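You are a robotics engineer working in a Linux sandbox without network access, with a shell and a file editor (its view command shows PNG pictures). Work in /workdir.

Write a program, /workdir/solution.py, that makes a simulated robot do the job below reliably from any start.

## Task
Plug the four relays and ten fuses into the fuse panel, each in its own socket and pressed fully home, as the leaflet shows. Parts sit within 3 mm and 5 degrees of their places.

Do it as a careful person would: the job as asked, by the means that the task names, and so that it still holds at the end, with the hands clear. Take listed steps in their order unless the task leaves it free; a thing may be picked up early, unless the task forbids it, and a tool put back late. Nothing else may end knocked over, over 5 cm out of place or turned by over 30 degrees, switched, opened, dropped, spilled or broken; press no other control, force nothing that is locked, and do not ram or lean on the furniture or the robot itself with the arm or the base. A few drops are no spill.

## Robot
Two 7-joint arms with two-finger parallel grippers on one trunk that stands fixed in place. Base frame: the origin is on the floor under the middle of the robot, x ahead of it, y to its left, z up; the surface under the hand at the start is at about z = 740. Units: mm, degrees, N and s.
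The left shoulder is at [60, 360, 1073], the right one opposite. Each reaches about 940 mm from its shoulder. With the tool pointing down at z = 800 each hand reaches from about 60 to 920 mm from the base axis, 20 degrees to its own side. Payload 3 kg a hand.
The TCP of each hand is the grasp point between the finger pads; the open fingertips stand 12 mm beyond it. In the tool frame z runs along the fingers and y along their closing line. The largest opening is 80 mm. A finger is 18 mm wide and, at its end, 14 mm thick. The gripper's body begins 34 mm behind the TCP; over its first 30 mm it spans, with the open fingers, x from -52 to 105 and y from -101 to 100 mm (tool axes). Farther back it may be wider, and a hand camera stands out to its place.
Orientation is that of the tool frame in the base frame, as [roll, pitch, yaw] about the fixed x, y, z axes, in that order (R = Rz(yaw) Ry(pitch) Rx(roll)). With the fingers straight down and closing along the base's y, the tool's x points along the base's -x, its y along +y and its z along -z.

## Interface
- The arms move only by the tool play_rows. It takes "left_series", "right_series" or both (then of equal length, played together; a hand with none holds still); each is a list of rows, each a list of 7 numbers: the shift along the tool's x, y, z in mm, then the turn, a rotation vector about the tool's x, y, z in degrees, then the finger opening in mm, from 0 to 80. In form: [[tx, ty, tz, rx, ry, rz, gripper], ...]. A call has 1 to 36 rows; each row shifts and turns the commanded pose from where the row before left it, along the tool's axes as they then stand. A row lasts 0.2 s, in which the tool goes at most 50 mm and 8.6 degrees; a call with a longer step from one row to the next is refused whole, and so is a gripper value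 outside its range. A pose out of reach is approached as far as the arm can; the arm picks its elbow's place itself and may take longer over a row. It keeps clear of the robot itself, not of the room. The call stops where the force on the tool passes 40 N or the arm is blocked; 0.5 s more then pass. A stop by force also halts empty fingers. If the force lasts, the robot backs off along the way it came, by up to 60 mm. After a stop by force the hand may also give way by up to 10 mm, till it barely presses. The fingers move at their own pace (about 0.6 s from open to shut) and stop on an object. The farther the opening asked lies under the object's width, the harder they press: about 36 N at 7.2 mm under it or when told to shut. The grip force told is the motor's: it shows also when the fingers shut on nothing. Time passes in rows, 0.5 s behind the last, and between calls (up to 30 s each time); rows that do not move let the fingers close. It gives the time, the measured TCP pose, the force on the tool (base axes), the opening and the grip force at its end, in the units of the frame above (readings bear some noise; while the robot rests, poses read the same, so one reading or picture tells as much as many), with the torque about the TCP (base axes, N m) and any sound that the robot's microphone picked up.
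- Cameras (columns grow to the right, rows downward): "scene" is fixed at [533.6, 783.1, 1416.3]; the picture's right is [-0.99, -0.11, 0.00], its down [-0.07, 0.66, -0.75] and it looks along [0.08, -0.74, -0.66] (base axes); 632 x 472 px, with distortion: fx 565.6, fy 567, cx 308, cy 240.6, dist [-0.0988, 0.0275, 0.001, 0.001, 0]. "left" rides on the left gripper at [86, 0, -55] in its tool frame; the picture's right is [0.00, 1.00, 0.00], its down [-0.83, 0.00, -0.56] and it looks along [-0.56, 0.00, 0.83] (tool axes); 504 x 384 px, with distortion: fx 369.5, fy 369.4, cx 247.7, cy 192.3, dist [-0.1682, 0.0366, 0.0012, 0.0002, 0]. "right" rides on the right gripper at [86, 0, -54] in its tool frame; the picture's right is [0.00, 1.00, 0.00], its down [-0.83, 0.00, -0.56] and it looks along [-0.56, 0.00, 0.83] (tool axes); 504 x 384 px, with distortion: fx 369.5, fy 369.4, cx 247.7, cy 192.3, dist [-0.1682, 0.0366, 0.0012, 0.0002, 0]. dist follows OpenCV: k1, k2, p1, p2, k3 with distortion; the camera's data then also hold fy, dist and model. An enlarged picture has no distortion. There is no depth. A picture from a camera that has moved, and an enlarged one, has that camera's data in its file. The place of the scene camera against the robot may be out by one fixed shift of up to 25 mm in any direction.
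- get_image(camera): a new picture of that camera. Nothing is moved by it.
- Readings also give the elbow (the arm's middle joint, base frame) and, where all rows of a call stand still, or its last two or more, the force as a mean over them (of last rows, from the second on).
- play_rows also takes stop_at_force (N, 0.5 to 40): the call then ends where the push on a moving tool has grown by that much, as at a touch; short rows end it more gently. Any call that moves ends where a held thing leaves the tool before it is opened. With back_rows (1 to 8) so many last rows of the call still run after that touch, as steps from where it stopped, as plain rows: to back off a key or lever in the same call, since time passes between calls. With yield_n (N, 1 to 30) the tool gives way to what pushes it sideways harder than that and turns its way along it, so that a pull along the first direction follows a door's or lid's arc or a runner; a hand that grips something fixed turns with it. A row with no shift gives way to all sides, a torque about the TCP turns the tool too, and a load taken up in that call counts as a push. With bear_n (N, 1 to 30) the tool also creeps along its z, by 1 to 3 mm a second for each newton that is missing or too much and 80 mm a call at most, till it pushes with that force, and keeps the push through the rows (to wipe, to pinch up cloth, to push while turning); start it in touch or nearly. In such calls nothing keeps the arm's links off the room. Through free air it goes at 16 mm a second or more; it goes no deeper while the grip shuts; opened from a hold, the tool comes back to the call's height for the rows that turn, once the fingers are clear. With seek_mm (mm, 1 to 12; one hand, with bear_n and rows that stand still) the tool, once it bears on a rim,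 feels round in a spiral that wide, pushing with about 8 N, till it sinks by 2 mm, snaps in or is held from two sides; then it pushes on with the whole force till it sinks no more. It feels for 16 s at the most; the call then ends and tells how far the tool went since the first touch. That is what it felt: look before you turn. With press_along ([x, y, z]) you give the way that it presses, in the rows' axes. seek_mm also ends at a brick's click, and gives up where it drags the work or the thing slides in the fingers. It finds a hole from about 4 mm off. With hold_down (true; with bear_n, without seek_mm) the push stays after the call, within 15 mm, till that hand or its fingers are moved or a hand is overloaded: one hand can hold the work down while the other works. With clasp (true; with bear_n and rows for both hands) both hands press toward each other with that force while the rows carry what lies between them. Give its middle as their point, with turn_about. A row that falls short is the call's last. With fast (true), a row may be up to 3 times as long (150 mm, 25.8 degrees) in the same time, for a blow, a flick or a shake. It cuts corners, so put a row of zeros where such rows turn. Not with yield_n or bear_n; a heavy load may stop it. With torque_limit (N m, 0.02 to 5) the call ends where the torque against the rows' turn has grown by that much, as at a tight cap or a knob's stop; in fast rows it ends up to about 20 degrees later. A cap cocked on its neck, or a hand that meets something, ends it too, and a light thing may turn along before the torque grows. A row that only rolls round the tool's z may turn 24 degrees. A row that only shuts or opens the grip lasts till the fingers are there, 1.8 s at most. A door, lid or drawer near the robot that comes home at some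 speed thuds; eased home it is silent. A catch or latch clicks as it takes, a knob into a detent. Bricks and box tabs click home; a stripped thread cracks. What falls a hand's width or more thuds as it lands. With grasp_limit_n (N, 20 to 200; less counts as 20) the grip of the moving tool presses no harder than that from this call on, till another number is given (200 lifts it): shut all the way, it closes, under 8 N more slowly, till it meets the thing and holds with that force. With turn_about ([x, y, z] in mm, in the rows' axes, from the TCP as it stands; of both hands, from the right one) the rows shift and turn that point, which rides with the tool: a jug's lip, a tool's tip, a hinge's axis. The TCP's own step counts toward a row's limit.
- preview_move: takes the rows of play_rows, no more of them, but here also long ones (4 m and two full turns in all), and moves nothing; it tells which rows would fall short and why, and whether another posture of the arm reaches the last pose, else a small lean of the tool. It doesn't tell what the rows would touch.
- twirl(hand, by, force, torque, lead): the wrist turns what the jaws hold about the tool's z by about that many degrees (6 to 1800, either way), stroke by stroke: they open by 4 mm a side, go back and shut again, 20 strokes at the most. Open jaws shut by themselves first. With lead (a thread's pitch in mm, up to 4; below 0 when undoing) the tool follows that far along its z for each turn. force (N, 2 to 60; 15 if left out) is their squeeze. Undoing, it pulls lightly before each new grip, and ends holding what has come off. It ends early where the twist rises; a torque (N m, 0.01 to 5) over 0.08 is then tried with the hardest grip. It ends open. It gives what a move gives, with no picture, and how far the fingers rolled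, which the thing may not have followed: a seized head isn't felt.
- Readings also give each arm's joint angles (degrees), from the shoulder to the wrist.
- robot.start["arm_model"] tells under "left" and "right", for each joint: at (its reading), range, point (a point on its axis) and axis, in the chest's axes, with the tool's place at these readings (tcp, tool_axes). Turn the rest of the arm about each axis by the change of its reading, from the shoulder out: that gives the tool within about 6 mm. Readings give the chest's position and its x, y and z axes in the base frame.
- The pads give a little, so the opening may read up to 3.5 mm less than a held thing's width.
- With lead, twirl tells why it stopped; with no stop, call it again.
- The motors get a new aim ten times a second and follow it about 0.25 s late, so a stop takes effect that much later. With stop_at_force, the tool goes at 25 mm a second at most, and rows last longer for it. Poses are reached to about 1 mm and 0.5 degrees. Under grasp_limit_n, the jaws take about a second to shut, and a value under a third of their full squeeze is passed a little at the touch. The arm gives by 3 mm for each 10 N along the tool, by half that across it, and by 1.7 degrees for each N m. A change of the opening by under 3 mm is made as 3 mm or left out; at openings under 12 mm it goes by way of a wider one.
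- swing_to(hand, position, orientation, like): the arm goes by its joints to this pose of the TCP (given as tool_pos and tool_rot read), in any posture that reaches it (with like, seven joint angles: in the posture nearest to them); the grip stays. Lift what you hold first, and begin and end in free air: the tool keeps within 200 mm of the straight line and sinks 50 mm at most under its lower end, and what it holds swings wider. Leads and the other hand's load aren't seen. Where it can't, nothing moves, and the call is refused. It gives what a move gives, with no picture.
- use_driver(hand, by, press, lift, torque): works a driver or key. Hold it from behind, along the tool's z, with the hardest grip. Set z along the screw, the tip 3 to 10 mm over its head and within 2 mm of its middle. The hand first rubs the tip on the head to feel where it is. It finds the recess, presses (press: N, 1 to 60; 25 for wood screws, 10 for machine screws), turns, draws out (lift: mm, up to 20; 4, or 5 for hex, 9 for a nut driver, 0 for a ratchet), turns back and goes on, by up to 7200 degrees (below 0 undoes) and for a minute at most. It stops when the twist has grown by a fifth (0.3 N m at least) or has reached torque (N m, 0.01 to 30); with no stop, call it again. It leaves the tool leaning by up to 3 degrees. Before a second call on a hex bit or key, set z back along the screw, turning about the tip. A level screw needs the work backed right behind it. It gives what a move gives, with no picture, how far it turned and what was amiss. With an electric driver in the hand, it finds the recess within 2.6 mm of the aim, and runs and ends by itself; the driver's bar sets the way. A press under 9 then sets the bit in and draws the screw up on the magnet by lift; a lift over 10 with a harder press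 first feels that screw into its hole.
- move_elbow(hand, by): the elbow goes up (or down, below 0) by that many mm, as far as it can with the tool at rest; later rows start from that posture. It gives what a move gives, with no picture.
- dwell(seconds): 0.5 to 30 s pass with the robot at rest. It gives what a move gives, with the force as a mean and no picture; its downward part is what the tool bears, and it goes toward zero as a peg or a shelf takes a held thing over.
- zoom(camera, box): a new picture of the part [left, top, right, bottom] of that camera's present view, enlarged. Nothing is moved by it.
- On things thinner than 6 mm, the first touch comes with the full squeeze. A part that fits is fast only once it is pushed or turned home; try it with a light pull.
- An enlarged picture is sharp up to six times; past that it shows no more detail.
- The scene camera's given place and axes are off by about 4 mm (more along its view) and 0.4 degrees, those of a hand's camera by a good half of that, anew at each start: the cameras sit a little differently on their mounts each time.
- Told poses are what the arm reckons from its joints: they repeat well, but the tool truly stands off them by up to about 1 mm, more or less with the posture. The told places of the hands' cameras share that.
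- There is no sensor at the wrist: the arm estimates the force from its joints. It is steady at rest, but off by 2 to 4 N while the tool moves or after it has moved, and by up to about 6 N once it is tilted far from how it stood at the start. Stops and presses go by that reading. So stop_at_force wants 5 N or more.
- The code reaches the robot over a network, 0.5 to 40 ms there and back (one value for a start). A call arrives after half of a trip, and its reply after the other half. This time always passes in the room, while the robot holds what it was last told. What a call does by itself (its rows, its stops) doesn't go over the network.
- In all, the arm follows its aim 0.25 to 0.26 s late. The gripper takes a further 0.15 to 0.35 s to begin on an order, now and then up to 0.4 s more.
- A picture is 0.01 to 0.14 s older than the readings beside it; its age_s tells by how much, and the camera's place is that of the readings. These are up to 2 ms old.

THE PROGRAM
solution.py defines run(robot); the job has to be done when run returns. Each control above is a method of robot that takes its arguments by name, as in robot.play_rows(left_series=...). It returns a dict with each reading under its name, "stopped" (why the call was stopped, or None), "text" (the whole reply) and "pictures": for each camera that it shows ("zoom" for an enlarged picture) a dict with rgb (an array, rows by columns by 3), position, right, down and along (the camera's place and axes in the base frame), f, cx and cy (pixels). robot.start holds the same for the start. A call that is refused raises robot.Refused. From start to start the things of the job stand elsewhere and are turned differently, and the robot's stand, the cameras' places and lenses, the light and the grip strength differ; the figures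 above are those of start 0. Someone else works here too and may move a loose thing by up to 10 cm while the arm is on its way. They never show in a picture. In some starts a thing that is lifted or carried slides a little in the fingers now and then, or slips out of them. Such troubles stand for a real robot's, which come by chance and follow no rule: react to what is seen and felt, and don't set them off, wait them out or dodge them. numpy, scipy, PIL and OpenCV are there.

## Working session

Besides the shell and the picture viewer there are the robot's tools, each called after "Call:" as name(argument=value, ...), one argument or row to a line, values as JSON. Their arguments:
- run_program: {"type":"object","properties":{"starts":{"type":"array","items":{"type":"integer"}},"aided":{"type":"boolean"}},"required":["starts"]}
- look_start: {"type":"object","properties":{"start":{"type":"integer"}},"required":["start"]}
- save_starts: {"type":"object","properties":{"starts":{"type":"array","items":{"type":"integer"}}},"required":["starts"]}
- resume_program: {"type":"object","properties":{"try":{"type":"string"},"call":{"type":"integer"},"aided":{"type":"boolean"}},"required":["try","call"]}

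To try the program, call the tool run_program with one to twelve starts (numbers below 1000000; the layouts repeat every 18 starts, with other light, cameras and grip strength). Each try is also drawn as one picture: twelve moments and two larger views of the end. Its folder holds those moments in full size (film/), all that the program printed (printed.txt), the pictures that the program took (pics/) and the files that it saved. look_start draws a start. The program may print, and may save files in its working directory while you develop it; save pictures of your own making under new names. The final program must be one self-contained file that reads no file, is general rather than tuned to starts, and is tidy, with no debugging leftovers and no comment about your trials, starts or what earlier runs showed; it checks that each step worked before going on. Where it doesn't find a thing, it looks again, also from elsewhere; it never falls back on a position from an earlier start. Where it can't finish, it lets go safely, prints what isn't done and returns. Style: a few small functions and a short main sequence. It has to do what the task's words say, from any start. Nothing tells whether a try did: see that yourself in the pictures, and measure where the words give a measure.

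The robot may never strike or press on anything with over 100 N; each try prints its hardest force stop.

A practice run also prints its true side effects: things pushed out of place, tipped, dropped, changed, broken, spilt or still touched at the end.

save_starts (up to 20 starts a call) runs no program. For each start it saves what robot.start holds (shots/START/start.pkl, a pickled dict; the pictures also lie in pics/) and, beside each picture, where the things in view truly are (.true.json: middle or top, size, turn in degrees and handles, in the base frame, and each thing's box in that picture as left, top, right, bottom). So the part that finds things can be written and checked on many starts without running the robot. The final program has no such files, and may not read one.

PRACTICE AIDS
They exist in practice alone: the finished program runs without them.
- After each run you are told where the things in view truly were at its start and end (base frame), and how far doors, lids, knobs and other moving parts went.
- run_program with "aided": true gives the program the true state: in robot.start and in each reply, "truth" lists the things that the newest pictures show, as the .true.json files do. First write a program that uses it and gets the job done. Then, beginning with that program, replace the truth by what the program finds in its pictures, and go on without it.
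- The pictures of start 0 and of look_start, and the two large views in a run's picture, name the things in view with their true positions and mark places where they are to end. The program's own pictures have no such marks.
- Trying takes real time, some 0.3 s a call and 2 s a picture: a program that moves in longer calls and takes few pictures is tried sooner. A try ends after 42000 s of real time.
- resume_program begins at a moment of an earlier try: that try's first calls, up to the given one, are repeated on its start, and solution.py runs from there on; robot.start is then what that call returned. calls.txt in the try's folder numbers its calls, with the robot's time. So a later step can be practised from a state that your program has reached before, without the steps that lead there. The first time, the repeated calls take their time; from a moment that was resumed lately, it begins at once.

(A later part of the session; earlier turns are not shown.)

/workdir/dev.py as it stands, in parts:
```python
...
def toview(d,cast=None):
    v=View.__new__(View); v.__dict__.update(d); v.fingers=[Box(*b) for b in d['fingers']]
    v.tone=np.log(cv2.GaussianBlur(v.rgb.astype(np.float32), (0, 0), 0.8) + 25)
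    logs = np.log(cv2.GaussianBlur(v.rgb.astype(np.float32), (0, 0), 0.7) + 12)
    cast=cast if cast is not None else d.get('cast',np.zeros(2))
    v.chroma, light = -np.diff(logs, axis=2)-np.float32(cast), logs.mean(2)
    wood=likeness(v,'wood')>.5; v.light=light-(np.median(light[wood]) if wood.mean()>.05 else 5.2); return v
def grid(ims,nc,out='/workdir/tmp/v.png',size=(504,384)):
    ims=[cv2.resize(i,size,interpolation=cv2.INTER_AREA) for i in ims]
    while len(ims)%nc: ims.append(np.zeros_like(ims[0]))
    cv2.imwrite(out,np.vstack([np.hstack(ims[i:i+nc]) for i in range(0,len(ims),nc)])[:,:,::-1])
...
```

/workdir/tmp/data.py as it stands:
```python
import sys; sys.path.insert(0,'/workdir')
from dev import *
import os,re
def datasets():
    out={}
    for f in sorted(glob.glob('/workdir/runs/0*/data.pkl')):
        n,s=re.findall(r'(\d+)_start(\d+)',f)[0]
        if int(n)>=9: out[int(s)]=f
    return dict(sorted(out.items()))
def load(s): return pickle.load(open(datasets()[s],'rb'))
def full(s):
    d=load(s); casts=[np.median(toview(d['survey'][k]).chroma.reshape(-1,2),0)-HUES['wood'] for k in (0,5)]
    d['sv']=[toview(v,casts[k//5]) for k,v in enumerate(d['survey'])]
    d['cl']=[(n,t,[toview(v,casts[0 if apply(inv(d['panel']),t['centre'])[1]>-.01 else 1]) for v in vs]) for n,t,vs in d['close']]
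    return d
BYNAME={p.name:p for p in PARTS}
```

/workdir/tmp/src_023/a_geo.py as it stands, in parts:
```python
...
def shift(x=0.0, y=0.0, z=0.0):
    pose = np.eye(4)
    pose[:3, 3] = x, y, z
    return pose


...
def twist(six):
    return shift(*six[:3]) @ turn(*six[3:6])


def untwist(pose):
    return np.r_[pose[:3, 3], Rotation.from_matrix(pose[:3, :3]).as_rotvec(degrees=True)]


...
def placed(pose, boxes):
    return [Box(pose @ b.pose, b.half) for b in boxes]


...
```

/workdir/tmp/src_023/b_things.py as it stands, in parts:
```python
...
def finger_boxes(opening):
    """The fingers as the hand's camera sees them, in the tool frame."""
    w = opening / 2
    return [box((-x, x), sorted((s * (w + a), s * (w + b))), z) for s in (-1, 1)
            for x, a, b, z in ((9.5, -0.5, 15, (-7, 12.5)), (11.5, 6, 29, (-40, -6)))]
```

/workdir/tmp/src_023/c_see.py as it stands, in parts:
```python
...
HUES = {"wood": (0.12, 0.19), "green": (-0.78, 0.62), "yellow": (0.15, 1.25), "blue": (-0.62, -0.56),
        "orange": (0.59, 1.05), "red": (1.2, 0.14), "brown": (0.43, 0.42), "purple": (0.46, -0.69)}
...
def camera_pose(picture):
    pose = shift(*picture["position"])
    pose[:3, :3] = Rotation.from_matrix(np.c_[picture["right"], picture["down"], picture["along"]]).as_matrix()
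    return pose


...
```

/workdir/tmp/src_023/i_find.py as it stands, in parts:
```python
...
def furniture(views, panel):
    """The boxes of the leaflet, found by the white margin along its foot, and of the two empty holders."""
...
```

Call:
run_program(
  starts=[120,121,122,123,124,125,127,130,136,137],
)

```text
start 120: the program ran to its end; ended at 1197 s after 781 calls; force stops 0; side effects: none; picture: runs/023_start120/film.png
truly, at the start (base frame, mm): black relay middle [488.0, 289.0, 754.0], turned -84.0 degrees; green relay middle [496.0, 34.0, 758.0], turned 180.0 degrees; grey relay middle [695.0, 233.0, 754.0], turned -25.0 degrees; yellow relay middle [493.0, 398.0, 754.0], turned -128.0 degrees; blue maxi fuse middle [344.0, -94.0, 744.0], turned -70.0 degrees; orange maxi fuse middle [707.0, -94.0, 744.0], turned -84.0 degrees; green maxi fuse middle [468.0, -141.0, 744.0], turned -23.0 degrees; red maxi fuse middle [735.0, -225.0, 744.0], turned 114.0 degrees; yellow blade fuse middle [459.0, -227.0, 743.0], turned 118.0 degrees; red blade fuse middle [688.0, -374.0, 743.0], turned 176.0 degrees; green blade fuse middle [765.0, -292.0, 743.0], turned 17.0 degrees; brown blade fuse middle [511.0, -74.0, 749.0], turned -179.0 degrees; blue blade fuse middle [443.0, 28.0, 743.0], turned 137.0 degrees; purple blade fuse middle [694.0, 96.0, 743.0], turned 173.0 degrees; relay holder middle [585.0, 305.0, 749.0], turned -90.0 degrees; fuse holder middle [585.0, -225.0, 749.0], turned -90.0 degrees
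truly, at the end (base frame, mm): black relay middle [619.0, 128.0, 798.0], turned -90.0 degrees; green relay middle [619.0, 76.0, 798.0], turned -90.0 degrees; grey relay middle [619.0, 24.0, 798.0], turned -90.0 degrees; yellow relay middle [619.0, -28.0, 797.0], turned -90.0 degrees; blue maxi fuse middle [561.0, 142.0, 795.0], turned -90.0 degrees; orange maxi fuse middle [561.0, 116.0, 796.0], turned -90.0 degrees; green maxi fuse middle [561.0, 90.0, 796.0], turned -90.0 degrees; red maxi fuse middle [561.0, 64.0, 795.0], turned -90.0 degrees; yellow blade fuse middle [561.0, 32.0, 793.0], turned -90.0 degrees; red blade fuse middle [561.0, 15.0, 793.0], turned -90.0 degrees; green blade fuse middle [561.0, -1.0, 793.0], turned -90.0 degrees; brown blade fuse middle [561.0, -18.0, 793.0], turned -90.0 degrees; blue blade fuse middle [561.0, -34.0, 794.0], turned -90.0 degrees; purple blade fuse middle [561.0, -51.0, 793.0], turned -90.0 degrees; relay holder middle [585.0, 305.0, 749.0], turned -90.0 degrees; fuse holder middle [585.0, -225.0, 749.0], turned -90.0 degrees
undone []

start 121: the program ran to its end; ended at 1493 s after 881 calls; force stops 0; side effects: none; picture: runs/023_start121/film.png
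truly, at the start (base frame, mm): black relay middle [558.0, 131.0, 754.0], turned 115.0 degrees; green relay middle [920.0, 212.0, 754.0], turned 93.0 degrees; grey relay middle [528.0, 22.0, 754.0], turned -107.0 degrees; yellow relay middle [846.0, 143.0, 754.0], turned 139.0 degrees; blue maxi fuse middle [612.0, -214.0, 744.0], turned -37.0 degrees; orange maxi fuse middle [789.0, -460.0, 744.0], turned -14.0 degrees; green maxi fuse middle [617.0, -418.0, 744.0], turned 23.0 degrees; red maxi fuse middle [839.0, -277.0, 744.0], turned -90.0 degrees; yellow blade fuse middle [607.0, -58.0, 743.0], turned 179.0 degrees; red blade fuse middle [611.0, -131.0, 743.0], turned 14.0 degrees; brown blade fuse middle [583.0, -4.0, 743.0], turned 117.0 degrees; blue blade fuse middle [850.0, -363.0, 743.0], turned -154.0 degrees; purple blade fuse middle [529.0, -245.0, 743.0], turned -12.0 degrees; fuse holder middle [735.0, -325.0, 749.0], turned -90.0 degrees; relay holder middle [735.0, 205.0, 749.0], turned -90.0 degrees
truly, at the end (base frame, mm): black relay middle [769.0, 28.0, 797.0], turned -90.0 degrees; green relay middle [769.0, -24.0, 798.0], turned -90.0 degrees; grey relay middle [769.0, -76.0, 798.0], turned -90.0 degrees; yellow relay middle [769.0, -128.0, 797.0], turned -90.0 degrees; blue maxi fuse middle [711.0, 42.0, 796.0], turned -90.0 degrees; orange maxi fuse middle [711.0, 16.0, 796.0], turned -90.0 degrees; green maxi fuse middle [711.0, -10.0, 795.0], turned -90.0 degrees; red maxi fuse middle [711.0, -36.0, 795.0], turned -90.0 degrees; yellow blade fuse middle [711.0, -68.0, 793.0], turned -90.0 degrees; red blade fuse middle [711.0, -85.0, 793.0], turned -90.0 degrees; green blade fuse middle [711.0, -101.0, 793.0], turned -90.0 degrees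; brown blade fuse middle [711.0, -118.0, 793.0], turned -90.0 degrees; blue blade fuse middle [711.0, -134.0, 793.0], turned -90.0 degrees; purple blade fuse middle [711.0, -151.0, 793.0], turned -90.0 degrees
undone []

start 122: the program ran to its end; ended at 1561 s after 918 calls; force stops 0; side effects: none; picture: runs/023_start122/film.png
truly, at the start (base frame, mm): black relay middle [442.0, 333.0, 754.0], turned -118.0 degrees; green relay middle [538.0, 454.0, 754.0], turned -101.0 degrees; grey relay middle [790.0, 329.0, 754.0], turned 101.0 degrees; yellow relay middle [755.0, 568.0, 754.0], turned 104.0 degrees; blue maxi fuse middle [779.0, 83.0, 748.0], turned 0.0 degrees; orange maxi fuse middle [767.0, 44.0, 750.0], turned 0.0 degrees; green maxi fuse middle [757.0, -5.0, 746.0], turned -76.0 degrees; red maxi fuse middle [809.0, 242.0, 744.0], turned 171.0 degrees; yellow blade fuse middle [682.0, -292.0, 743.0], turned -53.0 degrees; red blade fuse middle [516.0, -75.0, 743.0], turned -50.0 degrees; green blade fuse middle [829.0, -30.0, 743.0], turned -54.0 degrees; brown blade fuse middle [732.0, -244.0, 743.0], turned 95.0 degrees; blue blade fuse middle [560.0, -165.0, 743.0], turned -92.0 degrees; purple blade fuse middle [667.0, 16.0, 749.0], turned -92.0 degrees; relay holder middle [685.0, 405.0, 749.0], turned -90.0 degrees; fuse holder middle [685.0, -125.0, 749.0], turned -90.0 degrees
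truly, at the end (base frame, mm): black relay middle [719.0, 228.0, 797.0], turned -90.0 degrees; green relay middle [719.0, 176.0, 797.0], turned -90.0 degrees; grey relay middle [719.0, 124.0, 797.0], turned -90.0 degrees; yellow relay middle [719.0, 72.0, 797.0], turned -90.0 degrees; blue maxi fuse middle [661.0, 242.0, 795.0], turned 90.0 degrees; orange maxi fuse middle [661.0, 216.0, 795.0], turned -90.0 degrees; green maxi fuse middle [661.0, 190.0, 795.0], turned -90.0 degrees; red maxi fuse middle [661.0, 164.0, 795.0], turned -90.0 degrees; red blade fuse middle [661.0, 115.0, 793.0], turned -90.0 degrees; green blade fuse middle [661.0, 99.0, 793.0], turned -90.0 degrees; brown blade fuse middle [661.0, 82.0, 793.0], turned -90.0 degrees; blue blade fuse middle [661.0, 66.0, 794.0], turned -90.0 degrees; purple blade fuse middle [661.0, 49.0, 793.0], turned -90.0 degrees; relay holder middle [685.0, 405.0, 749.0], turned -90.0 degrees
undone []

start 123: the program ran to its end; ended at 1393 s after 914 calls; force stops 0; side effects: none; picture: runs/023_start123/film.png
truly, at the start (base frame, mm): black relay middle [531.0, 356.0, 754.0], turned -16.0 degrees; green relay middle [544.0, 122.0, 754.0], turned 120.0 degrees; grey relay middle [583.0, 196.0, 754.0], turned -75.0 degrees; yellow relay middle [843.0, 323.0, 754.0], turned -105.0 degrees; blue maxi fuse middle [530.0, -190.0, 744.0], turned 1.0 degrees; orange maxi fuse middle [528.0, 28.0, 744.0], turned 75.0 degrees; green maxi fuse middle [564.0, -297.0, 744.0], turned -12.0 degrees; red maxi fuse middle [860.0, -264.0, 744.0], turned 44.0 degrees; yellow blade fuse middle [797.0, -230.0, 743.0], turned 79.0 degrees; red blade fuse middle [610.0, 86.0, 749.0], turned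 178.0 degrees; green blade fuse middle [794.0, -99.0, 743.0], turned -96.0 degrees; brown blade fuse middle [638.0, -389.0, 743.0], turned 169.0 degrees; blue blade fuse middle [494.0, -30.0, 743.0], turned 151.0 degrees; purple blade fuse middle [560.0, -77.0, 743.0], turned 76.0 degrees; fuse holder middle [685.0, -275.0, 749.0], turned -90.0 degrees; relay holder middle [685.0, 255.0, 749.0], turned -90.0 degrees
truly, at the end (base frame, mm): black relay middle [719.0, 78.0, 798.0], turned -90.0 degrees; green relay middle [719.0, 26.0, 797.0], turned -90.0 degrees; grey relay middle [719.0, -26.0, 798.0], turned -90.0 degrees; yellow relay middle [719.0, -78.0, 798.0], turned -90.0 degrees; blue maxi fuse middle [661.0, 92.0, 795.0], turned -90.0 degrees; orange maxi fuse middle [661.0, 66.0, 795.0], turned -90.0 degrees; green maxi fuse middle [661.0, 40.0, 796.0], turned -90.0 degrees; red maxi fuse middle [661.0, 14.0, 796.0], turned -90.0 degrees; yellow blade fuse middle [661.0, -18.0, 794.0], turned -90.0 degrees; red blade fuse middle [661.0, -35.0, 793.0], turned -90.0 degrees; green blade fuse middle [661.0, -51.0, 794.0], turned -90.0 degrees; brown blade fuse middle [661.0, -68.0, 793.0], turned -90.0 degrees; blue blade fuse middle [661.0, -84.0, 794.0], turned -90.0 degrees; purple blade fuse middle [661.0, -101.0, 793.0], turned -90.0 degrees
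undone []

start 124: the program ran to its end; ended at 236 s after 152 calls; force stops 0; side effects: none; picture: runs/023_start124/film.png
truly, at the start (base frame, mm): black relay middle [448.0, 57.0, 754.0], turned 150.0 degrees; green relay middle [466.0, 122.0, 754.0], turned 154.0 degrees; grey relay middle [710.0, 84.0, 754.0], turned -10.0 degrees; yellow relay middle [601.0, 389.0, 754.0], turned 41.0 degrees; orange maxi fuse middle [694.0, -194.0, 744.0], turned -94.0 degrees; green maxi fuse middle [729.0, -125.0, 744.0], turned 178.0 degrees; red maxi fuse middle [529.0, -135.0, 750.0], turned -76.0 degrees; yellow blade fuse middle [651.0, -141.0, 749.0], turned -80.0 degrees; red blade fuse middle [805.0, -281.0, 743.0], turned -11.0 degrees; green blade fuse middle [557.0, -423.0, 743.0], turned -85.0 degrees; blue blade fuse middle [724.0, -358.0, 743.0], turned 163.0 degrees; purple blade fuse middle [617.0, -180.0, 743.0], turned 134.0 degrees; relay holder middle [585.0, 255.0, 749.0], turned -90.0 degrees; fuse holder middle [585.0, -275.0, 749.0], turned -90.0 degrees; leaflet middle [878.0, 22.0, 873.0], turned -95.0 degrees
truly, at the end (base frame, mm): black relay middle [448.0, 57.0, 754.0], turned 150.0 degrees; green relay middle [466.0, 122.0, 754.0], turned 154.0 degrees; grey relay middle [710.0, 84.0, 754.0], turned -10.0 degrees; yellow relay middle [601.0, 389.0, 754.0], turned 41.0 degrees; blue maxi fuse middle [376.0, -170.0, 744.0], turned 38.0 degrees; orange maxi fuse middle [694.0, -194.0, 744.0], turned -94.0 degrees; green maxi fuse middle [729.0, -125.0, 744.0], turned 178.0 degrees; red maxi fuse middle [529.0, -135.0, 750.0], turned -76.0 degrees; yellow blade fuse middle [651.0, -141.0, 749.0], turned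 -80.0 degrees; red blade fuse middle [805.0, -281.0, 743.0], turned -11.0 degrees; green blade fuse middle [557.0, -423.0, 743.0], turned -85.0 degrees; brown blade fuse middle [399.0, -111.0, 743.0], turned 138.0 degrees; blue blade fuse middle [724.0, -358.0, 743.0], turned 163.0 degrees; purple blade fuse middle [617.0, -180.0, 743.0], turned 134.0 degrees; fuse holder middle [585.0, -275.0, 749.0], turned -90.0 degrees; relay holder middle [585.0, 255.0, 749.0], turned -90.0 degrees
undone ['black relay', 'green relay', 'grey relay', 'yellow relay', 'blue maxi fuse', 'orange maxi fuse', 'green maxi fuse', 'red maxi fuse', 'yellow blade fuse', 'red blade fuse', 'green blade fuse', 'brown blade fuse', 'blue blade fuse', 'purple blade fuse']

start 125: the program ran to its end; ended at 1253 s after 829 calls; force stops 0; side effects: none; picture: runs/023_start125/film.png
truly, at the start (base frame, mm): black relay middle [836.0, 336.0, 754.0], turned -68.0 degrees; green relay middle [589.0, 319.0, 754.0], turned 46.0 degrees; grey relay middle [476.0, 266.0, 754.0], turned 105.0 degrees; yellow relay middle [553.0, 116.0, 754.0], turned -91.0 degrees; blue maxi fuse middle [547.0, 6.0, 744.0], turned 120.0 degrees; orange maxi fuse middle [846.0, -119.0, 744.0], turned 56.0 degrees; green maxi fuse middle [780.0, -255.0, 744.0], turned -2.0 degrees; red maxi fuse middle [820.0, -49.0, 744.0], turned -79.0 degrees; yellow blade fuse middle [574.0, -165.0, 743.0], turned 123.0 degrees; red blade fuse middle [775.0, -141.0, 743.0], turned -168.0 degrees; green blade fuse middle [791.0, -96.0, 743.0], turned -71.0 degrees; brown blade fuse middle [817.0, 246.0, 743.0], turned 139.0 degrees; blue blade fuse middle [725.0, -326.0, 743.0], turned 43.0 degrees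; purple blade fuse middle [653.0, 13.0, 749.0], turned -103.0 degrees; fuse holder middle [685.0, -125.0, 749.0], turned -90.0 degrees; relay holder middle [685.0, 405.0, 749.0], turned -90.0 degrees
truly, at the end (base frame, mm): black relay middle [719.0, 228.0, 797.0], turned -90.0 degrees; green relay middle [719.0, 175.0, 798.0], turned -90.0 degrees; grey relay middle [719.0, 124.0, 798.0], turned -90.0 degrees; yellow relay middle [719.0, 72.0, 798.0], turned -90.0 degrees; blue maxi fuse middle [661.0, 242.0, 795.0], turned -90.0 degrees; orange maxi fuse middle [661.0, 216.0, 795.0], turned -90.0 degrees; green maxi fuse middle [661.0, 190.0, 796.0], turned -90.0 degrees; red maxi fuse middle [661.0, 164.0, 795.0], turned -90.0 degrees; yellow blade fuse middle [661.0, 132.0, 793.0], turned -90.0 degrees; red blade fuse middle [661.0, 115.0, 793.0], turned -90.0 degrees; green blade fuse middle [661.0, 99.0, 793.0], turned -90.0 degrees; brown blade fuse middle [661.0, 82.0, 793.0], turned -90.0 degrees; blue blade fuse middle [661.0, 66.0, 793.0], turned -90.0 degrees; purple blade fuse middle [661.0, 49.0, 793.0], turned -90.0 degrees; relay holder middle [685.0, 405.0, 749.0], turned -90.0 degrees
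undone []

start 127: the program ran to its end; ended at 1276 s after 821 calls; force stops 0; side effects: none; picture: runs/023_start127/film.png
truly, at the start (base frame, mm): black relay middle [916.0, 282.0, 754.0], turned -68.0 degrees; green relay middle [519.0, 340.0, 754.0], turned 81.0 degrees; grey relay middle [518.0, 167.0, 754.0], turned 163.0 degrees; yellow relay middle [526.0, 224.0, 754.0], turned -73.0 degrees; blue maxi fuse middle [784.0, -281.0, 744.0], turned -110.0 degrees; orange maxi fuse middle [500.0, 16.0, 744.0], turned -128.0 degrees; green maxi fuse middle [833.0, -404.0, 744.0], turned 12.0 degrees; red maxi fuse middle [626.0, -171.0, 744.0], turned -113.0 degrees; yellow blade fuse middle [670.0, -398.0, 743.0], turned 22.0 degrees; red blade fuse middle [786.0, -224.0, 743.0], turned -137.0 degrees; green blade fuse middle [765.0, -163.0, 743.0], turned 129.0 degrees; brown blade fuse middle [537.0, -227.0, 743.0], turned 174.0 degrees; blue blade fuse middle [596.0, -226.0, 743.0], turned -35.0 degrees; purple blade fuse middle [533.0, -136.0, 743.0], turned -83.0 degrees; fuse holder middle [685.0, -275.0, 749.0], turned -90.0 degrees; relay holder middle [685.0, 255.0, 749.0], turned -90.0 degrees
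truly, at the end (base frame, mm): black relay middle [719.0, 77.0, 797.0], turned -90.0 degrees; green relay middle [719.0, 26.0, 797.0], turned -90.0 degrees; grey relay middle [719.0, -26.0, 798.0], turned -90.0 degrees; yellow relay middle [719.0, -78.0, 797.0], turned -90.0 degrees; blue maxi fuse middle [661.0, 92.0, 795.0], turned -90.0 degrees; orange maxi fuse middle [661.0, 66.0, 795.0], turned -90.0 degrees; green maxi fuse middle [661.0, 40.0, 795.0], turned -90.0 degrees; red maxi fuse middle [661.0, 14.0, 795.0], turned -90.0 degrees; yellow blade fuse middle [661.0, -18.0, 793.0], turned -90.0 degrees; red blade fuse middle [661.0, -35.0, 793.0], turned -90.0 degrees; green blade fuse middle [661.0, -51.0, 793.0], turned -90.0 degrees; brown blade fuse middle [661.0, -68.0, 793.0], turned -90.0 degrees; blue blade fuse middle [661.0, -84.0, 793.0], turned -90.0 degrees; purple blade fuse middle [661.0, -101.0, 793.0], turned -90.0 degrees
undone []

start 130: the program ran to its end; ended at 1584 s after 920 calls; force stops 0; side effects: none; picture: runs/023_start130/film.png
truly, at the start (base frame, mm): black relay middle [630.0, 205.0, 758.0], turned 90.0 degrees; green relay middle [779.0, 105.0, 757.0], turned 0.0 degrees; grey relay middle [774.0, 265.0, 754.0], turned -11.0 degrees; yellow relay middle [895.0, 253.0, 754.0], turned 150.0 degrees; blue maxi fuse middle [486.0, -215.0, 744.0], turned 49.0 degrees; orange maxi fuse middle [520.0, -115.0, 744.0], turned 162.0 degrees; green maxi fuse middle [765.0, -279.0, 744.0], turned -3.0 degrees; red maxi fuse middle [822.0, -166.0, 744.0], turned -73.0 degrees; yellow blade fuse middle [848.0, -324.0, 743.0], turned -124.0 degrees; red blade fuse middle [510.0, -56.0, 743.0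], turned 73.0 degrees; green blade fuse middle [569.0, -57.0, 743.0], turned -129.0 degrees; brown blade fuse middle [803.0, -112.0, 743.0], turned -68.0 degrees; blue blade fuse middle [764.0, -29.0, 749.0], turned -15.0 degrees; purple blade fuse middle [601.0, 97.0, 747.0], turned 180.0 degrees; relay holder middle [685.0, 305.0, 749.0], turned -90.0 degrees; fuse holder middle [685.0, -225.0, 749.0], turned -90.0 degrees
truly, at the end (base frame, mm): black relay middle [719.0, 128.0, 798.0], turned -90.0 degrees; green relay middle [719.0, 76.0, 798.0], turned -90.0 degrees; grey relay middle [719.0, 24.0, 798.0], turned -90.0 degrees; yellow relay middle [719.0, -28.0, 797.0], turned -90.0 degrees; blue maxi fuse middle [661.0, 142.0, 795.0], turned -90.0 degrees; orange maxi fuse middle [661.0, 116.0, 795.0], turned -90.0 degrees; green maxi fuse middle [661.0, 90.0, 796.0], turned -90.0 degrees; red maxi fuse middle [661.0, 64.0, 796.0], turned -90.0 degrees; yellow blade fuse middle [661.0, 32.0, 793.0], turned -90.0 degrees; red blade fuse middle [661.0, 15.0, 793.0], turned -90.0 degrees; green blade fuse middle [661.0, -1.0, 793.0], turned -90.0 degrees; brown blade fuse middle [661.0, -18.0, 794.0], turned -90.0 degrees; blue blade fuse middle [661.0, -34.0, 793.0], turned -90.0 degrees; purple blade fuse middle [661.0, -51.0, 794.0], turned -90.0 degrees; relay holder middle [685.0, 305.0, 749.0], turned -90.0 degrees
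undone []

start 136: the program ran to its end; ended at 1349 s after 833 calls; force stops 0; side effects: none; picture: runs/023_start136/film.png
truly, at the start (base frame, mm): black relay middle [602.0, 49.0, 760.0], turned 179.0 degrees; green relay middle [819.0, 100.0, 754.0], turned 95.0 degrees; grey relay middle [803.0, 167.0, 754.0], turned 18.0 degrees; yellow relay middle [741.0, 363.0, 754.0], turned 45.0 degrees; blue maxi fuse middle [841.0, -252.0, 744.0], turned -134.0 degrees; orange maxi fuse middle [703.0, -475.0, 744.0], turned 176.0 degrees; green maxi fuse middle [770.0, -46.0, 750.0], turned -3.0 degrees; red maxi fuse middle [477.0, -201.0, 744.0], turned -69.0 degrees; yellow blade fuse middle [490.0, -126.0, 743.0], turned -15.0 degrees; red blade fuse middle [571.0, -343.0, 743.0], turned 42.0 degrees; green blade fuse middle [510.0, -70.0, 743.0], turned 112.0 degrees; brown blade fuse middle [548.0, -142.0, 743.0], turned 103.0 degrees; blue blade fuse middle [595.0, -39.0, 752.0], turned 76.0 degrees; purple blade fuse middle [818.0, -392.0, 743.0], turned -119.0 degrees; relay holder middle [685.0, 255.0, 749.0], turned -90.0 degrees; fuse holder middle [685.0, -275.0, 749.0], turned -90.0 degrees
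truly, at the end (base frame, mm): black relay middle [719.0, 78.0, 798.0], turned -90.0 degrees; green relay middle [719.0, 26.0, 797.0], turned -90.0 degrees; grey relay middle [719.0, -26.0, 797.0], turned -90.0 degrees; yellow relay middle [719.0, -78.0, 797.0], turned -90.0 degrees; blue maxi fuse middle [661.0, 92.0, 795.0], turned -90.0 degrees; orange maxi fuse middle [661.0, 66.0, 795.0], turned -90.0 degrees; green maxi fuse middle [661.0, 40.0, 796.0], turned -90.0 degrees; red maxi fuse middle [661.0, 14.0, 796.0], turned -90.0 degrees; yellow blade fuse middle [661.0, -18.0, 794.0], turned -90.0 degrees; red blade fuse middle [661.0, -35.0, 793.0], turned -90.0 degrees; green blade fuse middle [661.0, -51.0, 793.0], turned -90.0 degrees; brown blade fuse middle [661.0, -68.0, 793.0], turned -90.0 degrees; blue blade fuse middle [661.0, -84.0, 793.0], turned 90.0 degrees; purple blade fuse middle [661.0, -101.0, 793.0], turned -90.0 degrees
undone []

start 137: the program ran to its end; ended at 1710 s after 946 calls; force stops 1, the hardest at 40 N; side effects: none; picture: runs/023_start137/film.png
truly, at the start (base frame, mm): black relay middle [612.0, 105.0, 754.0], turned 8.0 degrees; green relay middle [588.0, 8.0, 754.0], turned -42.0 degrees; grey relay middle [867.0, 418.0, 754.0], turned -164.0 degrees; yellow relay middle [827.0, 239.0, 754.0], turned 65.0 degrees; blue maxi fuse middle [878.0, -214.0, 744.0], turned -152.0 degrees; orange maxi fuse middle [780.0, -117.0, 744.0], turned -163.0 degrees; green maxi fuse middle [823.0, 73.0, 749.0], turned 0.0 degrees; red maxi fuse middle [543.0, -75.0, 744.0], turned -122.0 degrees; yellow blade fuse middle [600.0, -247.0, 743.0], turned -57.0 degrees; red blade fuse middle [770.0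, -368.0, 743.0], turned 133.0 degrees; brown blade fuse middle [819.0, -337.0, 743.0], turned 82.0 degrees; blue blade fuse middle [862.0, -95.0, 743.0], turned -45.0 degrees; purple blade fuse middle [813.0, -191.0, 743.0], turned 133.0 degrees; relay holder middle [735.0, 305.0, 749.0], turned -90.0 degrees; fuse holder middle [735.0, -225.0, 749.0], turned -90.0 degrees
truly, at the end (base frame, mm): black relay middle [769.0, 128.0, 797.0], turned -90.0 degrees; green relay middle [769.0, 75.0, 797.0], turned -90.0 degrees; grey relay middle [769.0, 24.0, 797.0], turned -90.0 degrees; yellow relay middle [769.0, -28.0, 798.0], turned -90.0 degrees; blue maxi fuse middle [711.0, 142.0, 795.0], turned -90.0 degrees; orange maxi fuse middle [711.0, 116.0, 795.0], turned -90.0 degrees; green maxi fuse middle [711.0, 90.0, 795.0], turned 90.0 degrees; red maxi fuse middle [711.0, 64.0, 795.0], turned -90.0 degrees; yellow blade fuse middle [711.0, 32.0, 793.0], turned -90.0 degrees; red blade fuse middle [711.0, 15.0, 793.0], turned -90.0 degrees; green blade fuse middle [711.0, -1.0, 794.0], turned -90.0 degrees; brown blade fuse middle [711.0, -18.0, 793.0], turned -90.0 degrees; blue blade fuse middle [711.0, -34.0, 793.0], turned -90.0 degrees; purple blade fuse middle [711.0, -51.0, 793.0], turned -90.0 degrees
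undone []
```

```bash
cd /workdir; cat runs/023_start124/log.txt | cut -c1-200; echo; grep -h -E "TROUBLE|LOST|CRASH|STOPPED|REFUSED|blind|swap|drag |STOCK" runs/023*/log.txt /dev/null -H | sed 's/runs.023_start//; s/.log.txt//' | cut -c1-170; grep -v -E "bear|note" runs/023_start122/log.txt | grep -A22 "pick yellow blade" | cut -c1-170 | head -60
```

```text
4 first [582.16   0.48 790.36   0.04   0.22   0.  ] 1.0
11     stop: stopped in row 12 (right hand): the force on the tool changed by as much as was asked; the [-1.4  1.5  1.4]
19 cal [ 84.86   0.36 -53.93 -26.75 -26.72  87.07] [584.51  -0.01 790.36  -0.    -0.     0.08]
45     stop: stopped in row 12 (left hand): the force on the tool changed by as much as was asked; the  [ 0.5 -0.8 -1.6]
53 cal [ 81.29   2.18 -53.24 -26.62 -26.55  87.09] [585.51   0.36 790.66  -0.    -0.01   0.18]
81 first [585.07   0.14 790.8    0.02   0.07   0.17] 1.0
88     stop: stopped in row 12 (left hand): the force on the tool changed by as much as was asked; the  [0.4 1.1 0.8]
96 cal [ 81.29   2.07 -53.25 -26.66 -26.53  87.05] [585.48   0.55 790.61   0.    -0.     0.2 ]
122     stop: stopped in row 13 (right hand): the force on the tool changed by as much as was asked; the [-1.2  0.4  1.3]
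131 cal [ 84.91   0.23 -53.83 -26.79 -26.79  87.02] [584.48  -0.09 790.41  -0.    -0.     0.13]
158 first [584.72  -0.08 790.28  -0.14  -0.05   0.23] 0.99
166     stop: stopped in row 12 (right hand): the force on the tool changed by as much as was asked; the [-0.2  0.9  1.9]
174 cal [ 84.83   0.23 -53.91 -26.73 -26.76  87.02] [584.67  -0.17 790.31  -0.    -0.     0.09]
200     stop: stopped in row 12 (left hand): the force on the tool changed by as much as was asked; the  [1.6 0.5 0. ]
208 cal [ 81.27   2.11 -53.28 -26.64 -26.52  87.1 ] [585.4    0.27 790.77  -0.    -0.     0.09]

120:276 STOCK []
121:267 STOCK ['red blade fuse']
121:344 STOPPED right stopped (right hand): the held thing left the tool; the commanded pose is now the measured one [ 21.9  52.2   8.2  67.3  -0.4  57.9 -64.3] [ 24.01  
121:344 TROUBLE black relay the arm was stopped on its way
121:644 REFUSED left it found no way there; nothing moved [   9.6   72.3   -1.5   56.4  -29.6   13.8 -141. ] [32.35 32.76  2.74 95.28 52.78 39.56 86.02] [ 917.6   210.7  
121:797 REFUSED left it found no way there; nothing moved [ 26.5  42.8  -6.3  81.8 -32.2  50.1 -88.6] [36.88 54.08 -5.86 74.28 45.55 43.33 92.3 ] [ 784.6   140.5   921.1 
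121:1251   blind
122:278 STOCK []
122:376 STOPPED left stopped (left hand): the held thing left the tool; the commanded pose is now the measured one [ -10.5    9.6   -1.3  144.7    0.2   25.5 -113.5] [  -
122:376 TROUBLE green relay the arm was stopped on its way
122:642 TROUBLE yellow relay it is not well between the fingers
122:826 drag orange maxi fuse left 0 [767.62  57.32 769.95   0.   180.     0.  ] [ 0. 40.  0.] False [-0.12  0.18 -3.25]
122:1214 drag green blade fuse right 0 [834.19 -31.31 759.05 -61.68 148.9   10.88] [-56.57 -56.57   0.  ] False [1.01 0.31 0.35]
122:1237 TROUBLE green blade fuse the fingers met something
122:1255 TROUBLE green blade fuse the fingers met something
122:1290 drag green blade fuse right 0 [ 762.68  -84.61  757.04 -127.28  127.28    0.  ] [ -0. -80.   0.] True [1.02 0.51 0.46]
122:1499   blind
123:269 STOCK []
123:281 TROUBLE black relay it is not where it was
123:498 TROUBLE grey relay it is not well between the fingers
123:1012   blind
125:273 STOCK []
125:442 REFUSED left it found no way there; nothing moved [ 62.1  20.9 -40.9 147.3  40.6  21.1  89.3] [-16.71 -17.99  35.85 159.82  18.03  36.02 107.86] [ 478.5   257.8  
125:584 STOPPED right stopped (right hand): the held thing left the tool; the commanded pose is now the measured one [ 24.7  29.1  11.6 115.7   6.6  30.9 -65.5] [ 38.25  
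125:584 TROUBLE blue maxi fuse the arm was stopped on its way
125:809 REFUSED right it found no way there; nothing moved [  19.1   38.5    6.4   91.6  -16.2   31.6 -154.3] [ 46.26  46.35 -13.52  88.17  40.77  40.78  98.  ] [ 751.4  
127:272 STOCK []
127:302 drag black relay left 0 [908.9  288.18 777.95 116.4  116.4   20.53] [-80.   0.   0.] True [ 0.5  -0.48  5.85]
127:472 TROUBLE grey relay it is not well between the fingers
130:274 STOCK []
130:364 TROUBLE green relay it is not where it was
130:603 STOPPED left stopped (left hand): the held thing left the tool; the commanded pose is now the measured one [  3.6  41.2   9.3  84.7  12.2  40.9 -54.5] [  23.72   
130:603 TROUBLE yellow relay the arm was stopped on its way
130:1290 drag blue blade fuse right 0 [768.73 -44.09 765.11  -0.   175.64  -6.51] [ 20.71 -77.27   0.  ] True [0.87 0.19 0.39]
130:1337 TROUBLE blue blade fuse it is not well between the fingers
130:1372 drag blue blade fuse right 0 [778.95 -65.22 757.68   0.   180.     0.  ] [ 20.71 -77.27   0.  ] False [0.35 0.62 0.42]
130:1407 drag blue blade fuse right 0 [ 792.94 -133.29  757.68 -109.58  142.8     0.  ] [-20.71 -77.27   0.  ] True [0.76 0.09 0.72]
130:1492 TROUBLE purple blade fuse it is not well between the fingers
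136:274 STOCK []
136:360 TROUBLE green relay it is not where it was
136:422 REFUSED left it found no way there; nothing moved [  25.8   57.9   -2.2   69.1  -23.8   27.6 -135.1] [ 37.43  33.44  -4.04 101.5   48.08  37.03  87.43] [ 827.    
136:802 drag green maxi fuse right 0 [763.83 -51.91 766.77   0.   180.     0.  ] [ -0. -40.   0.] True [ 0.67 -0.09  0.13]
136:823   blind
137:275 STOCK []
137:287 TROUBLE black relay it is not where it was
137:433 REFUSED left it found no way there; nothing moved [  50.8   36.9  -10.9  108.1 -124.6   51.5  -24.9] [ 35.71  55.72 -23.3   69.49  11.11  61.19 105.68] [ 659.3   
137:628 TROUBLE yellow relay the fingers met something
137:650 TROUBLE yellow relay the fingers met something
137:919 drag green maxi fuse left 80 [830.35  28.51 780.47  -0.   164.62 -20.53] [ 0. 40.  0.] False [ 0.05 -0.01 -2.07]
137:957 drag green maxi fuse left 80 [845.56 159.88 770.82  21.94 166.65   2.31] [ 0. 80.  0.] False [ 0.24 -0.08 -2.22]
137:994 drag green maxi fuse left 80 [849.84 168.24 769.47  21.94 166.65   2.31] [20.71 77.27  0.  ] False [ 0.36 -0.14 -1.77]
137:1034 drag green maxi fuse left 0 [855.8  196.16 761.49  -0.   168.    -0.  ] [-20.71  77.27   0.  ] True [ 0.7  -0.16  0.81]
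137:1335 drag green blade fuse right 80 [828.09 -75.85 761.34 179.01  -0.    18.82] [ -0. -80.   0.] True [ 0.91  1.15 -0.24]
137:1567 drag blue blade fuse right 0 [863.2  -99.45 758.7   -0.   160.    -0.  ] [-40.   -69.28   0.  ] True [0.3  0.55 1.3 ]
1061 pick yellow blade fuse right lean 0.0 w 18.9 4.5 [ 678.87 -288.6   752.74]
1067   moved [ 0.28 -0.16 -0.02] 0.21 1.41 0.97
1072  touch True False [ 0.36  0.37 -0.72] 2.26
1074  shut 17.8 [7.76 0.   9.44]
1082     stop: stopped in row 5 (right hand): the force on the tool changed by as much as was asked; the  [1.2 0.  1.3]
1082  put True [0.43 0.2  0.05] 17.8
1084 pick yellow blade fuse right lean 80.0 w 18.9 4.5 [625.62  94.27 801.62]
1092   moved [ 0.09 -0.3   0.02] -0.25 1.59 0.92
1096  touch True False [-0.31  0.19 -0.84] 2.13
1098  shut 18.0 [-5.19  0.   18.14]
1109     stop: stopped in row 6 (right hand): the force on the tool changed by as much as was asked; the  [ 0.4 -0.5 -1.1]
1109  ref [ 0.3   0.65 -0.74] [ 0.4 -0.5 -1.1]
1109  sight [ 0.07 -0.45 -0.24] 1.0 69 part [-0.04  0.69  0.52 -0.3   0.12  0.09] 0.76 0.86
1117  probe (0.4, 0) [0.03 0.49] depth 2.14 [-0.8 -1.2 13.1]
1121  push [ 0.06  0.53  0.26 -0.73  0.4  -0.26] [ 1.2  0.4 18.2] True 18.0
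1124 RESULT yellow blade fuse True
1124 pick red blade fuse right lean 0.0 w 18.9 4.5 [513.2  -71.53 752.74]
1130   moved [ 0.21  0.22 -0.01] 0.22 1.73 0.99
1134     stop: stopped in row 4 (right hand): the force on the tool changed by as much as was asked; the  [ 0.1 -0.2  0.7]
1134  touch True True [ 0.09  0.61 -0.43] 0.0
1135  shut 17.8 [ 8.11 -0.    9.62]
1144  put False [ 0.46  0.36 -0.44] 17.8
1146 pick red blade fuse right lean 80.0 w 18.9 4.5 [625.65  94.44 801.62]
1154   moved [-0.34 -0.31  0.02] -0.08 1.53 0.92
1158     stop: stopped in row 4 (right hand): the force on the tool changed by as much as was asked; the  [2.1 0.9 0.4]
1158  touch True True [-0.11  0.05 -0.94] 0.0
1159  shut 18.0 [-5.03  0.   17.91]
1171     stop: stopped in row 6 (right hand): the force on the tool changed by as much as was asked; the  [2.3 0.  0.3]
1171  ref [ 0.12  0.75 -0.34] [2.3 0.  0.3]
```

View /workdir/runs/023_start124/film.png

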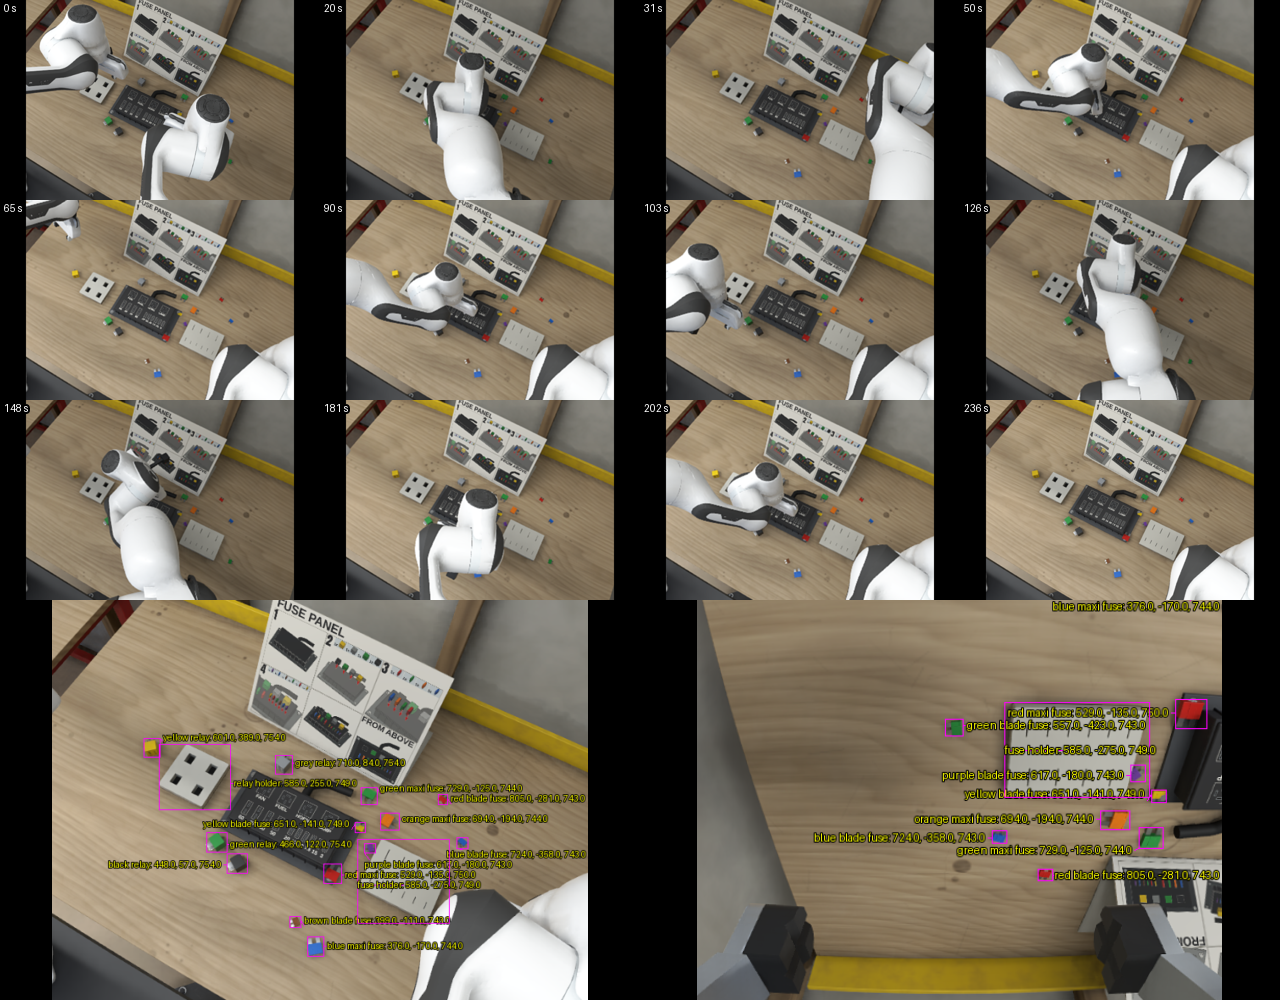

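```bash
cd /workdir; ls runs/023_start124/pics | head -60 | tr '\n' ' '; cat runs/023_start124/pics/$(ls runs/023_start124/pics | grep json | sed -n 8p); grep -n zoom runs/023_start124/calls.txt | head -24 | cut -c1-140; cat tmp/notes.py; cat dev.py
```

```text
000_left.json 000_left.png 000_right.json 000_right.png 000_scene.json 000_scene.png 003_zoom.json 003_zoom.png 011_zoom.json 011_zoom.png 013_zoom.json 013_zoom.png 016_zoom.json 016_zoom.png 017_zoom.json 017_zoom.png 020_zoom.json 020_zoom.png 022_zoom.json 022_zoom.png 024_zoom.json 024_zoom.png 027_zoom.json 027_zoom.png 029_zoom.json 029_zoom.png 031_zoom.json 031_zoom.png 040_zoom.json 040_zoom.png 043_zoom.json 043_zoom.png 045_zoom.json 045_zoom.png 046_zoom.json 046_zoom.png 049_zoom.json 049_zoom.png 051_zoom.json 051_zoom.png 053_zoom.json 053_zoom.png 056_zoom.json 056_zoom.png 058_zoom.json 058_zoom.png 060_zoom.json 060_zoom.png 064_zoom.json 064_zoom.png 072_zoom.json 072_zoom.png 074_zoom.json 074_zoom.png 077_zoom.json 077_zoom.png 078_zoom.json 078_zoom.png 081_zoom.json 081_zoom.png {"position": [515.9, 45.1, 974.8], "right": [0.754, 0.6569, -0.0045], "down": [0.5794, -0.6616, 0.476], "along": [0.3097, -0.3616, -0.8795], "f": 320.1, "cx": 247.0, "cy": 192.5, "age_s": 0.035}3:3 4.2 s zoom
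9:9 14.7 s zoom
11:11 16.6 s zoom
13:13 19.7 s zoom
14:14 19.7 s zoom
16:16 25.6 s zoom
18:18 26.6 s zoom
20:20 28.4 s zoom
22:22 31.0 s zoom
24:24 32.5 s zoom
26:26 35.5 s zoom
33:33 48.1 s zoom
35:35 50.0 s zoom
37:37 53.2 s zoom
38:38 53.3 s zoom
40:40 59.7 s zoom
42:42 60.8 s zoom
44:44 62.5 s zoom
46:46 65.1 s zoom
48:48 66.8 s zoom
50:50 69.8 s zoom
53:53 81.0 s zoom
59:59 91.6 s zoom
61:61 93.6 s zoom
import sys; sys.path.insert(0,'/workdir/tmp')
from data import *
def notes(run): return [(w,BYNAME[n],toview(v),k) for w,n,v,k in pickle.load(open(glob.glob(f'/workdir/runs/{run}/notes.pkl')[0],'rb'))]
def draw(i,w,part,v,k,dots=True):
    im=v.rgb.copy()
    if dots:
        if 'pose' in k: im=overlay(v,part.shape,k['pose'],im=im)
        if 'panel' in k:
            for x,y in v.project(apply(k['panel'],PRINT)):
                if abs(x)<2000 and abs(y)<2000: cv2.circle(im,(int(x*16),int(y*16)),20,(255,0,0),-1,cv2.LINE_AA,4)
    return label(im,f'{i} {w} {part.name}')
if __name__=='__main__':
    N=notes(sys.argv[1]); sel=[int(a) for a in sys.argv[2:]] or range(len(N))
    ims=[draw(i,*N[i]) for i in sel]
    if len(ims)>20: grid(ims,7,size=(280,213))
    elif len(ims)>6: grid(ims,4,size=(440,335))
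    else: grid(ims,3)
import sys,pickle,glob,importlib,time
import numpy as np, cv2
src=''.join(open(f).read() for f in sorted(glob.glob('/workdir/src/[a-w]_*.py')))
open('/workdir/tmp/core.py','w').write(src); sys.path.insert(0,'/workdir/tmp')
from core import *
np.set_printoptions(precision=2,suppress=True,linewidth=200)
def toview(d,cast=None):
    v=View.__new__(View); v.__dict__.update(d); v.fingers=[Box(*b) for b in d['fingers']]
    v.tone=np.log(cv2.GaussianBlur(v.rgb.astype(np.float32), (0, 0), 0.8) + 25)
    logs = np.log(cv2.GaussianBlur(v.rgb.astype(np.float32), (0, 0), 0.7) + 12)
    cast=cast if cast is not None else d.get('cast',np.zeros(2))
    v.chroma, light = -np.diff(logs, axis=2)-np.float32(cast), logs.mean(2)
    wood=likeness(v,'wood')>.5; v.light=light-(np.median(light[wood]) if wood.mean()>.05 else 5.2); return v
def grid(ims,nc,out='/workdir/tmp/v.png',size=(504,384)):
    ims=[cv2.resize(i,size,interpolation=cv2.INTER_AREA) for i in ims]
    while len(ims)%nc: ims.append(np.zeros_like(ims[0]))
    cv2.imwrite(out,np.vstack([np.hstack(ims[i:i+nc]) for i in range(0,len(ims),nc)])[:,:,::-1])
def label(im,t,y=16,s=.6):
    im=np.ascontiguousarray(im).copy(); cv2.putText(im,t,(3,y),0,s,(0,0,0),3); cv2.putText(im,t,(3,y),0,s,(255,255,0),1); return im
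def overlay(v,shape,pose,blockers=[],im=None,col=(0,255,255)):
    im=v.rgb.copy() if im is None else im
    p,n,c,m=outline(shape,pose,v,blockers)[:4]
    for (x,y),cc in zip(v.project(p),c): cv2.circle(im,(int(x*16),int(y*16)),24 if cc else 12,col if cc else (255,0,255),-1,cv2.LINE_AA,4)
    return im
import core; core.log=lambda *a: print(*a,flush=True); core.note=lambda *a,**k: None
```

```bash
cd /workdir; export OMP_NUM_THREADS=1 OPENBLAS_NUM_THREADS=1; cat > tmp/t36.py <<'EOF'
import sys; sys.path.insert(0,'/workdir/tmp')
from data import *
import json
from PIL import Image
def pics(run,nums):
    out=[]
    for n in nums:
        p=json.load(open(f'/workdir/runs/{run}/pics/{n:03d}_zoom.json')); p['rgb']=np.array(Image.open(f'/workdir/runs/{run}/pics/{n:03d}_zoom.png').convert('RGB'))
        pose=camera_pose(p); tool=pose@inv(twist([85,0,-54,-26.7,-26.7,87.07]))
        out.append(dict(rgb=p['rgb'],f=p['f'],centre=np.array([p['cx'],p['cy']])-.5,tool=tool,pose=pose,fingers=[tuple(b) for b in placed(tool,finger_boxes(80))]))
    return out
def v124():
    V=[]
    for nums in ([20,22,24,27,29,31],[49,51,53,56,58,60]):
        d=pics('023_start124',nums); cast=np.median(toview(d[0]).chroma,(0,1))-HUES['wood']; print(cast)
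        V+=[toview(x,cast) for x in d[1:]]
    return V,shift(585,0,790.5)
def scores(views,panel):
    out=[];ims=[]
    import core
    old=core.best_places
    def spy(image,*a):
        r=old(image,*a); out.append((round(float(r[0][0]),2),untwist(inv(panel)@r[0][1])[[0,1,5]].round())); ims.append(image); return [(9,r[0][1])]
    core.best_places=spy
    furniture(views,panel); core.best_places=old
    return out,ims
if __name__=='__main__':
    V,panel=v124(); out,ims=scores(V,panel); print(out)
    grid([v.rgb for v in V]+[np.uint8(np.dstack([i[::-1,::-1]*255]*3)) for i in ims[:2]],4,size=(400,300))
EOF
python tmp/t36.py
```

```text
[-0.01 -0.  ]
[-0.12 -0.19]
[(0.43, array([192., -32.,  -5.])), (0.97, array([  -4., -274.,    0.])), (0.11, array([-20., -50.,   0.]))]
```

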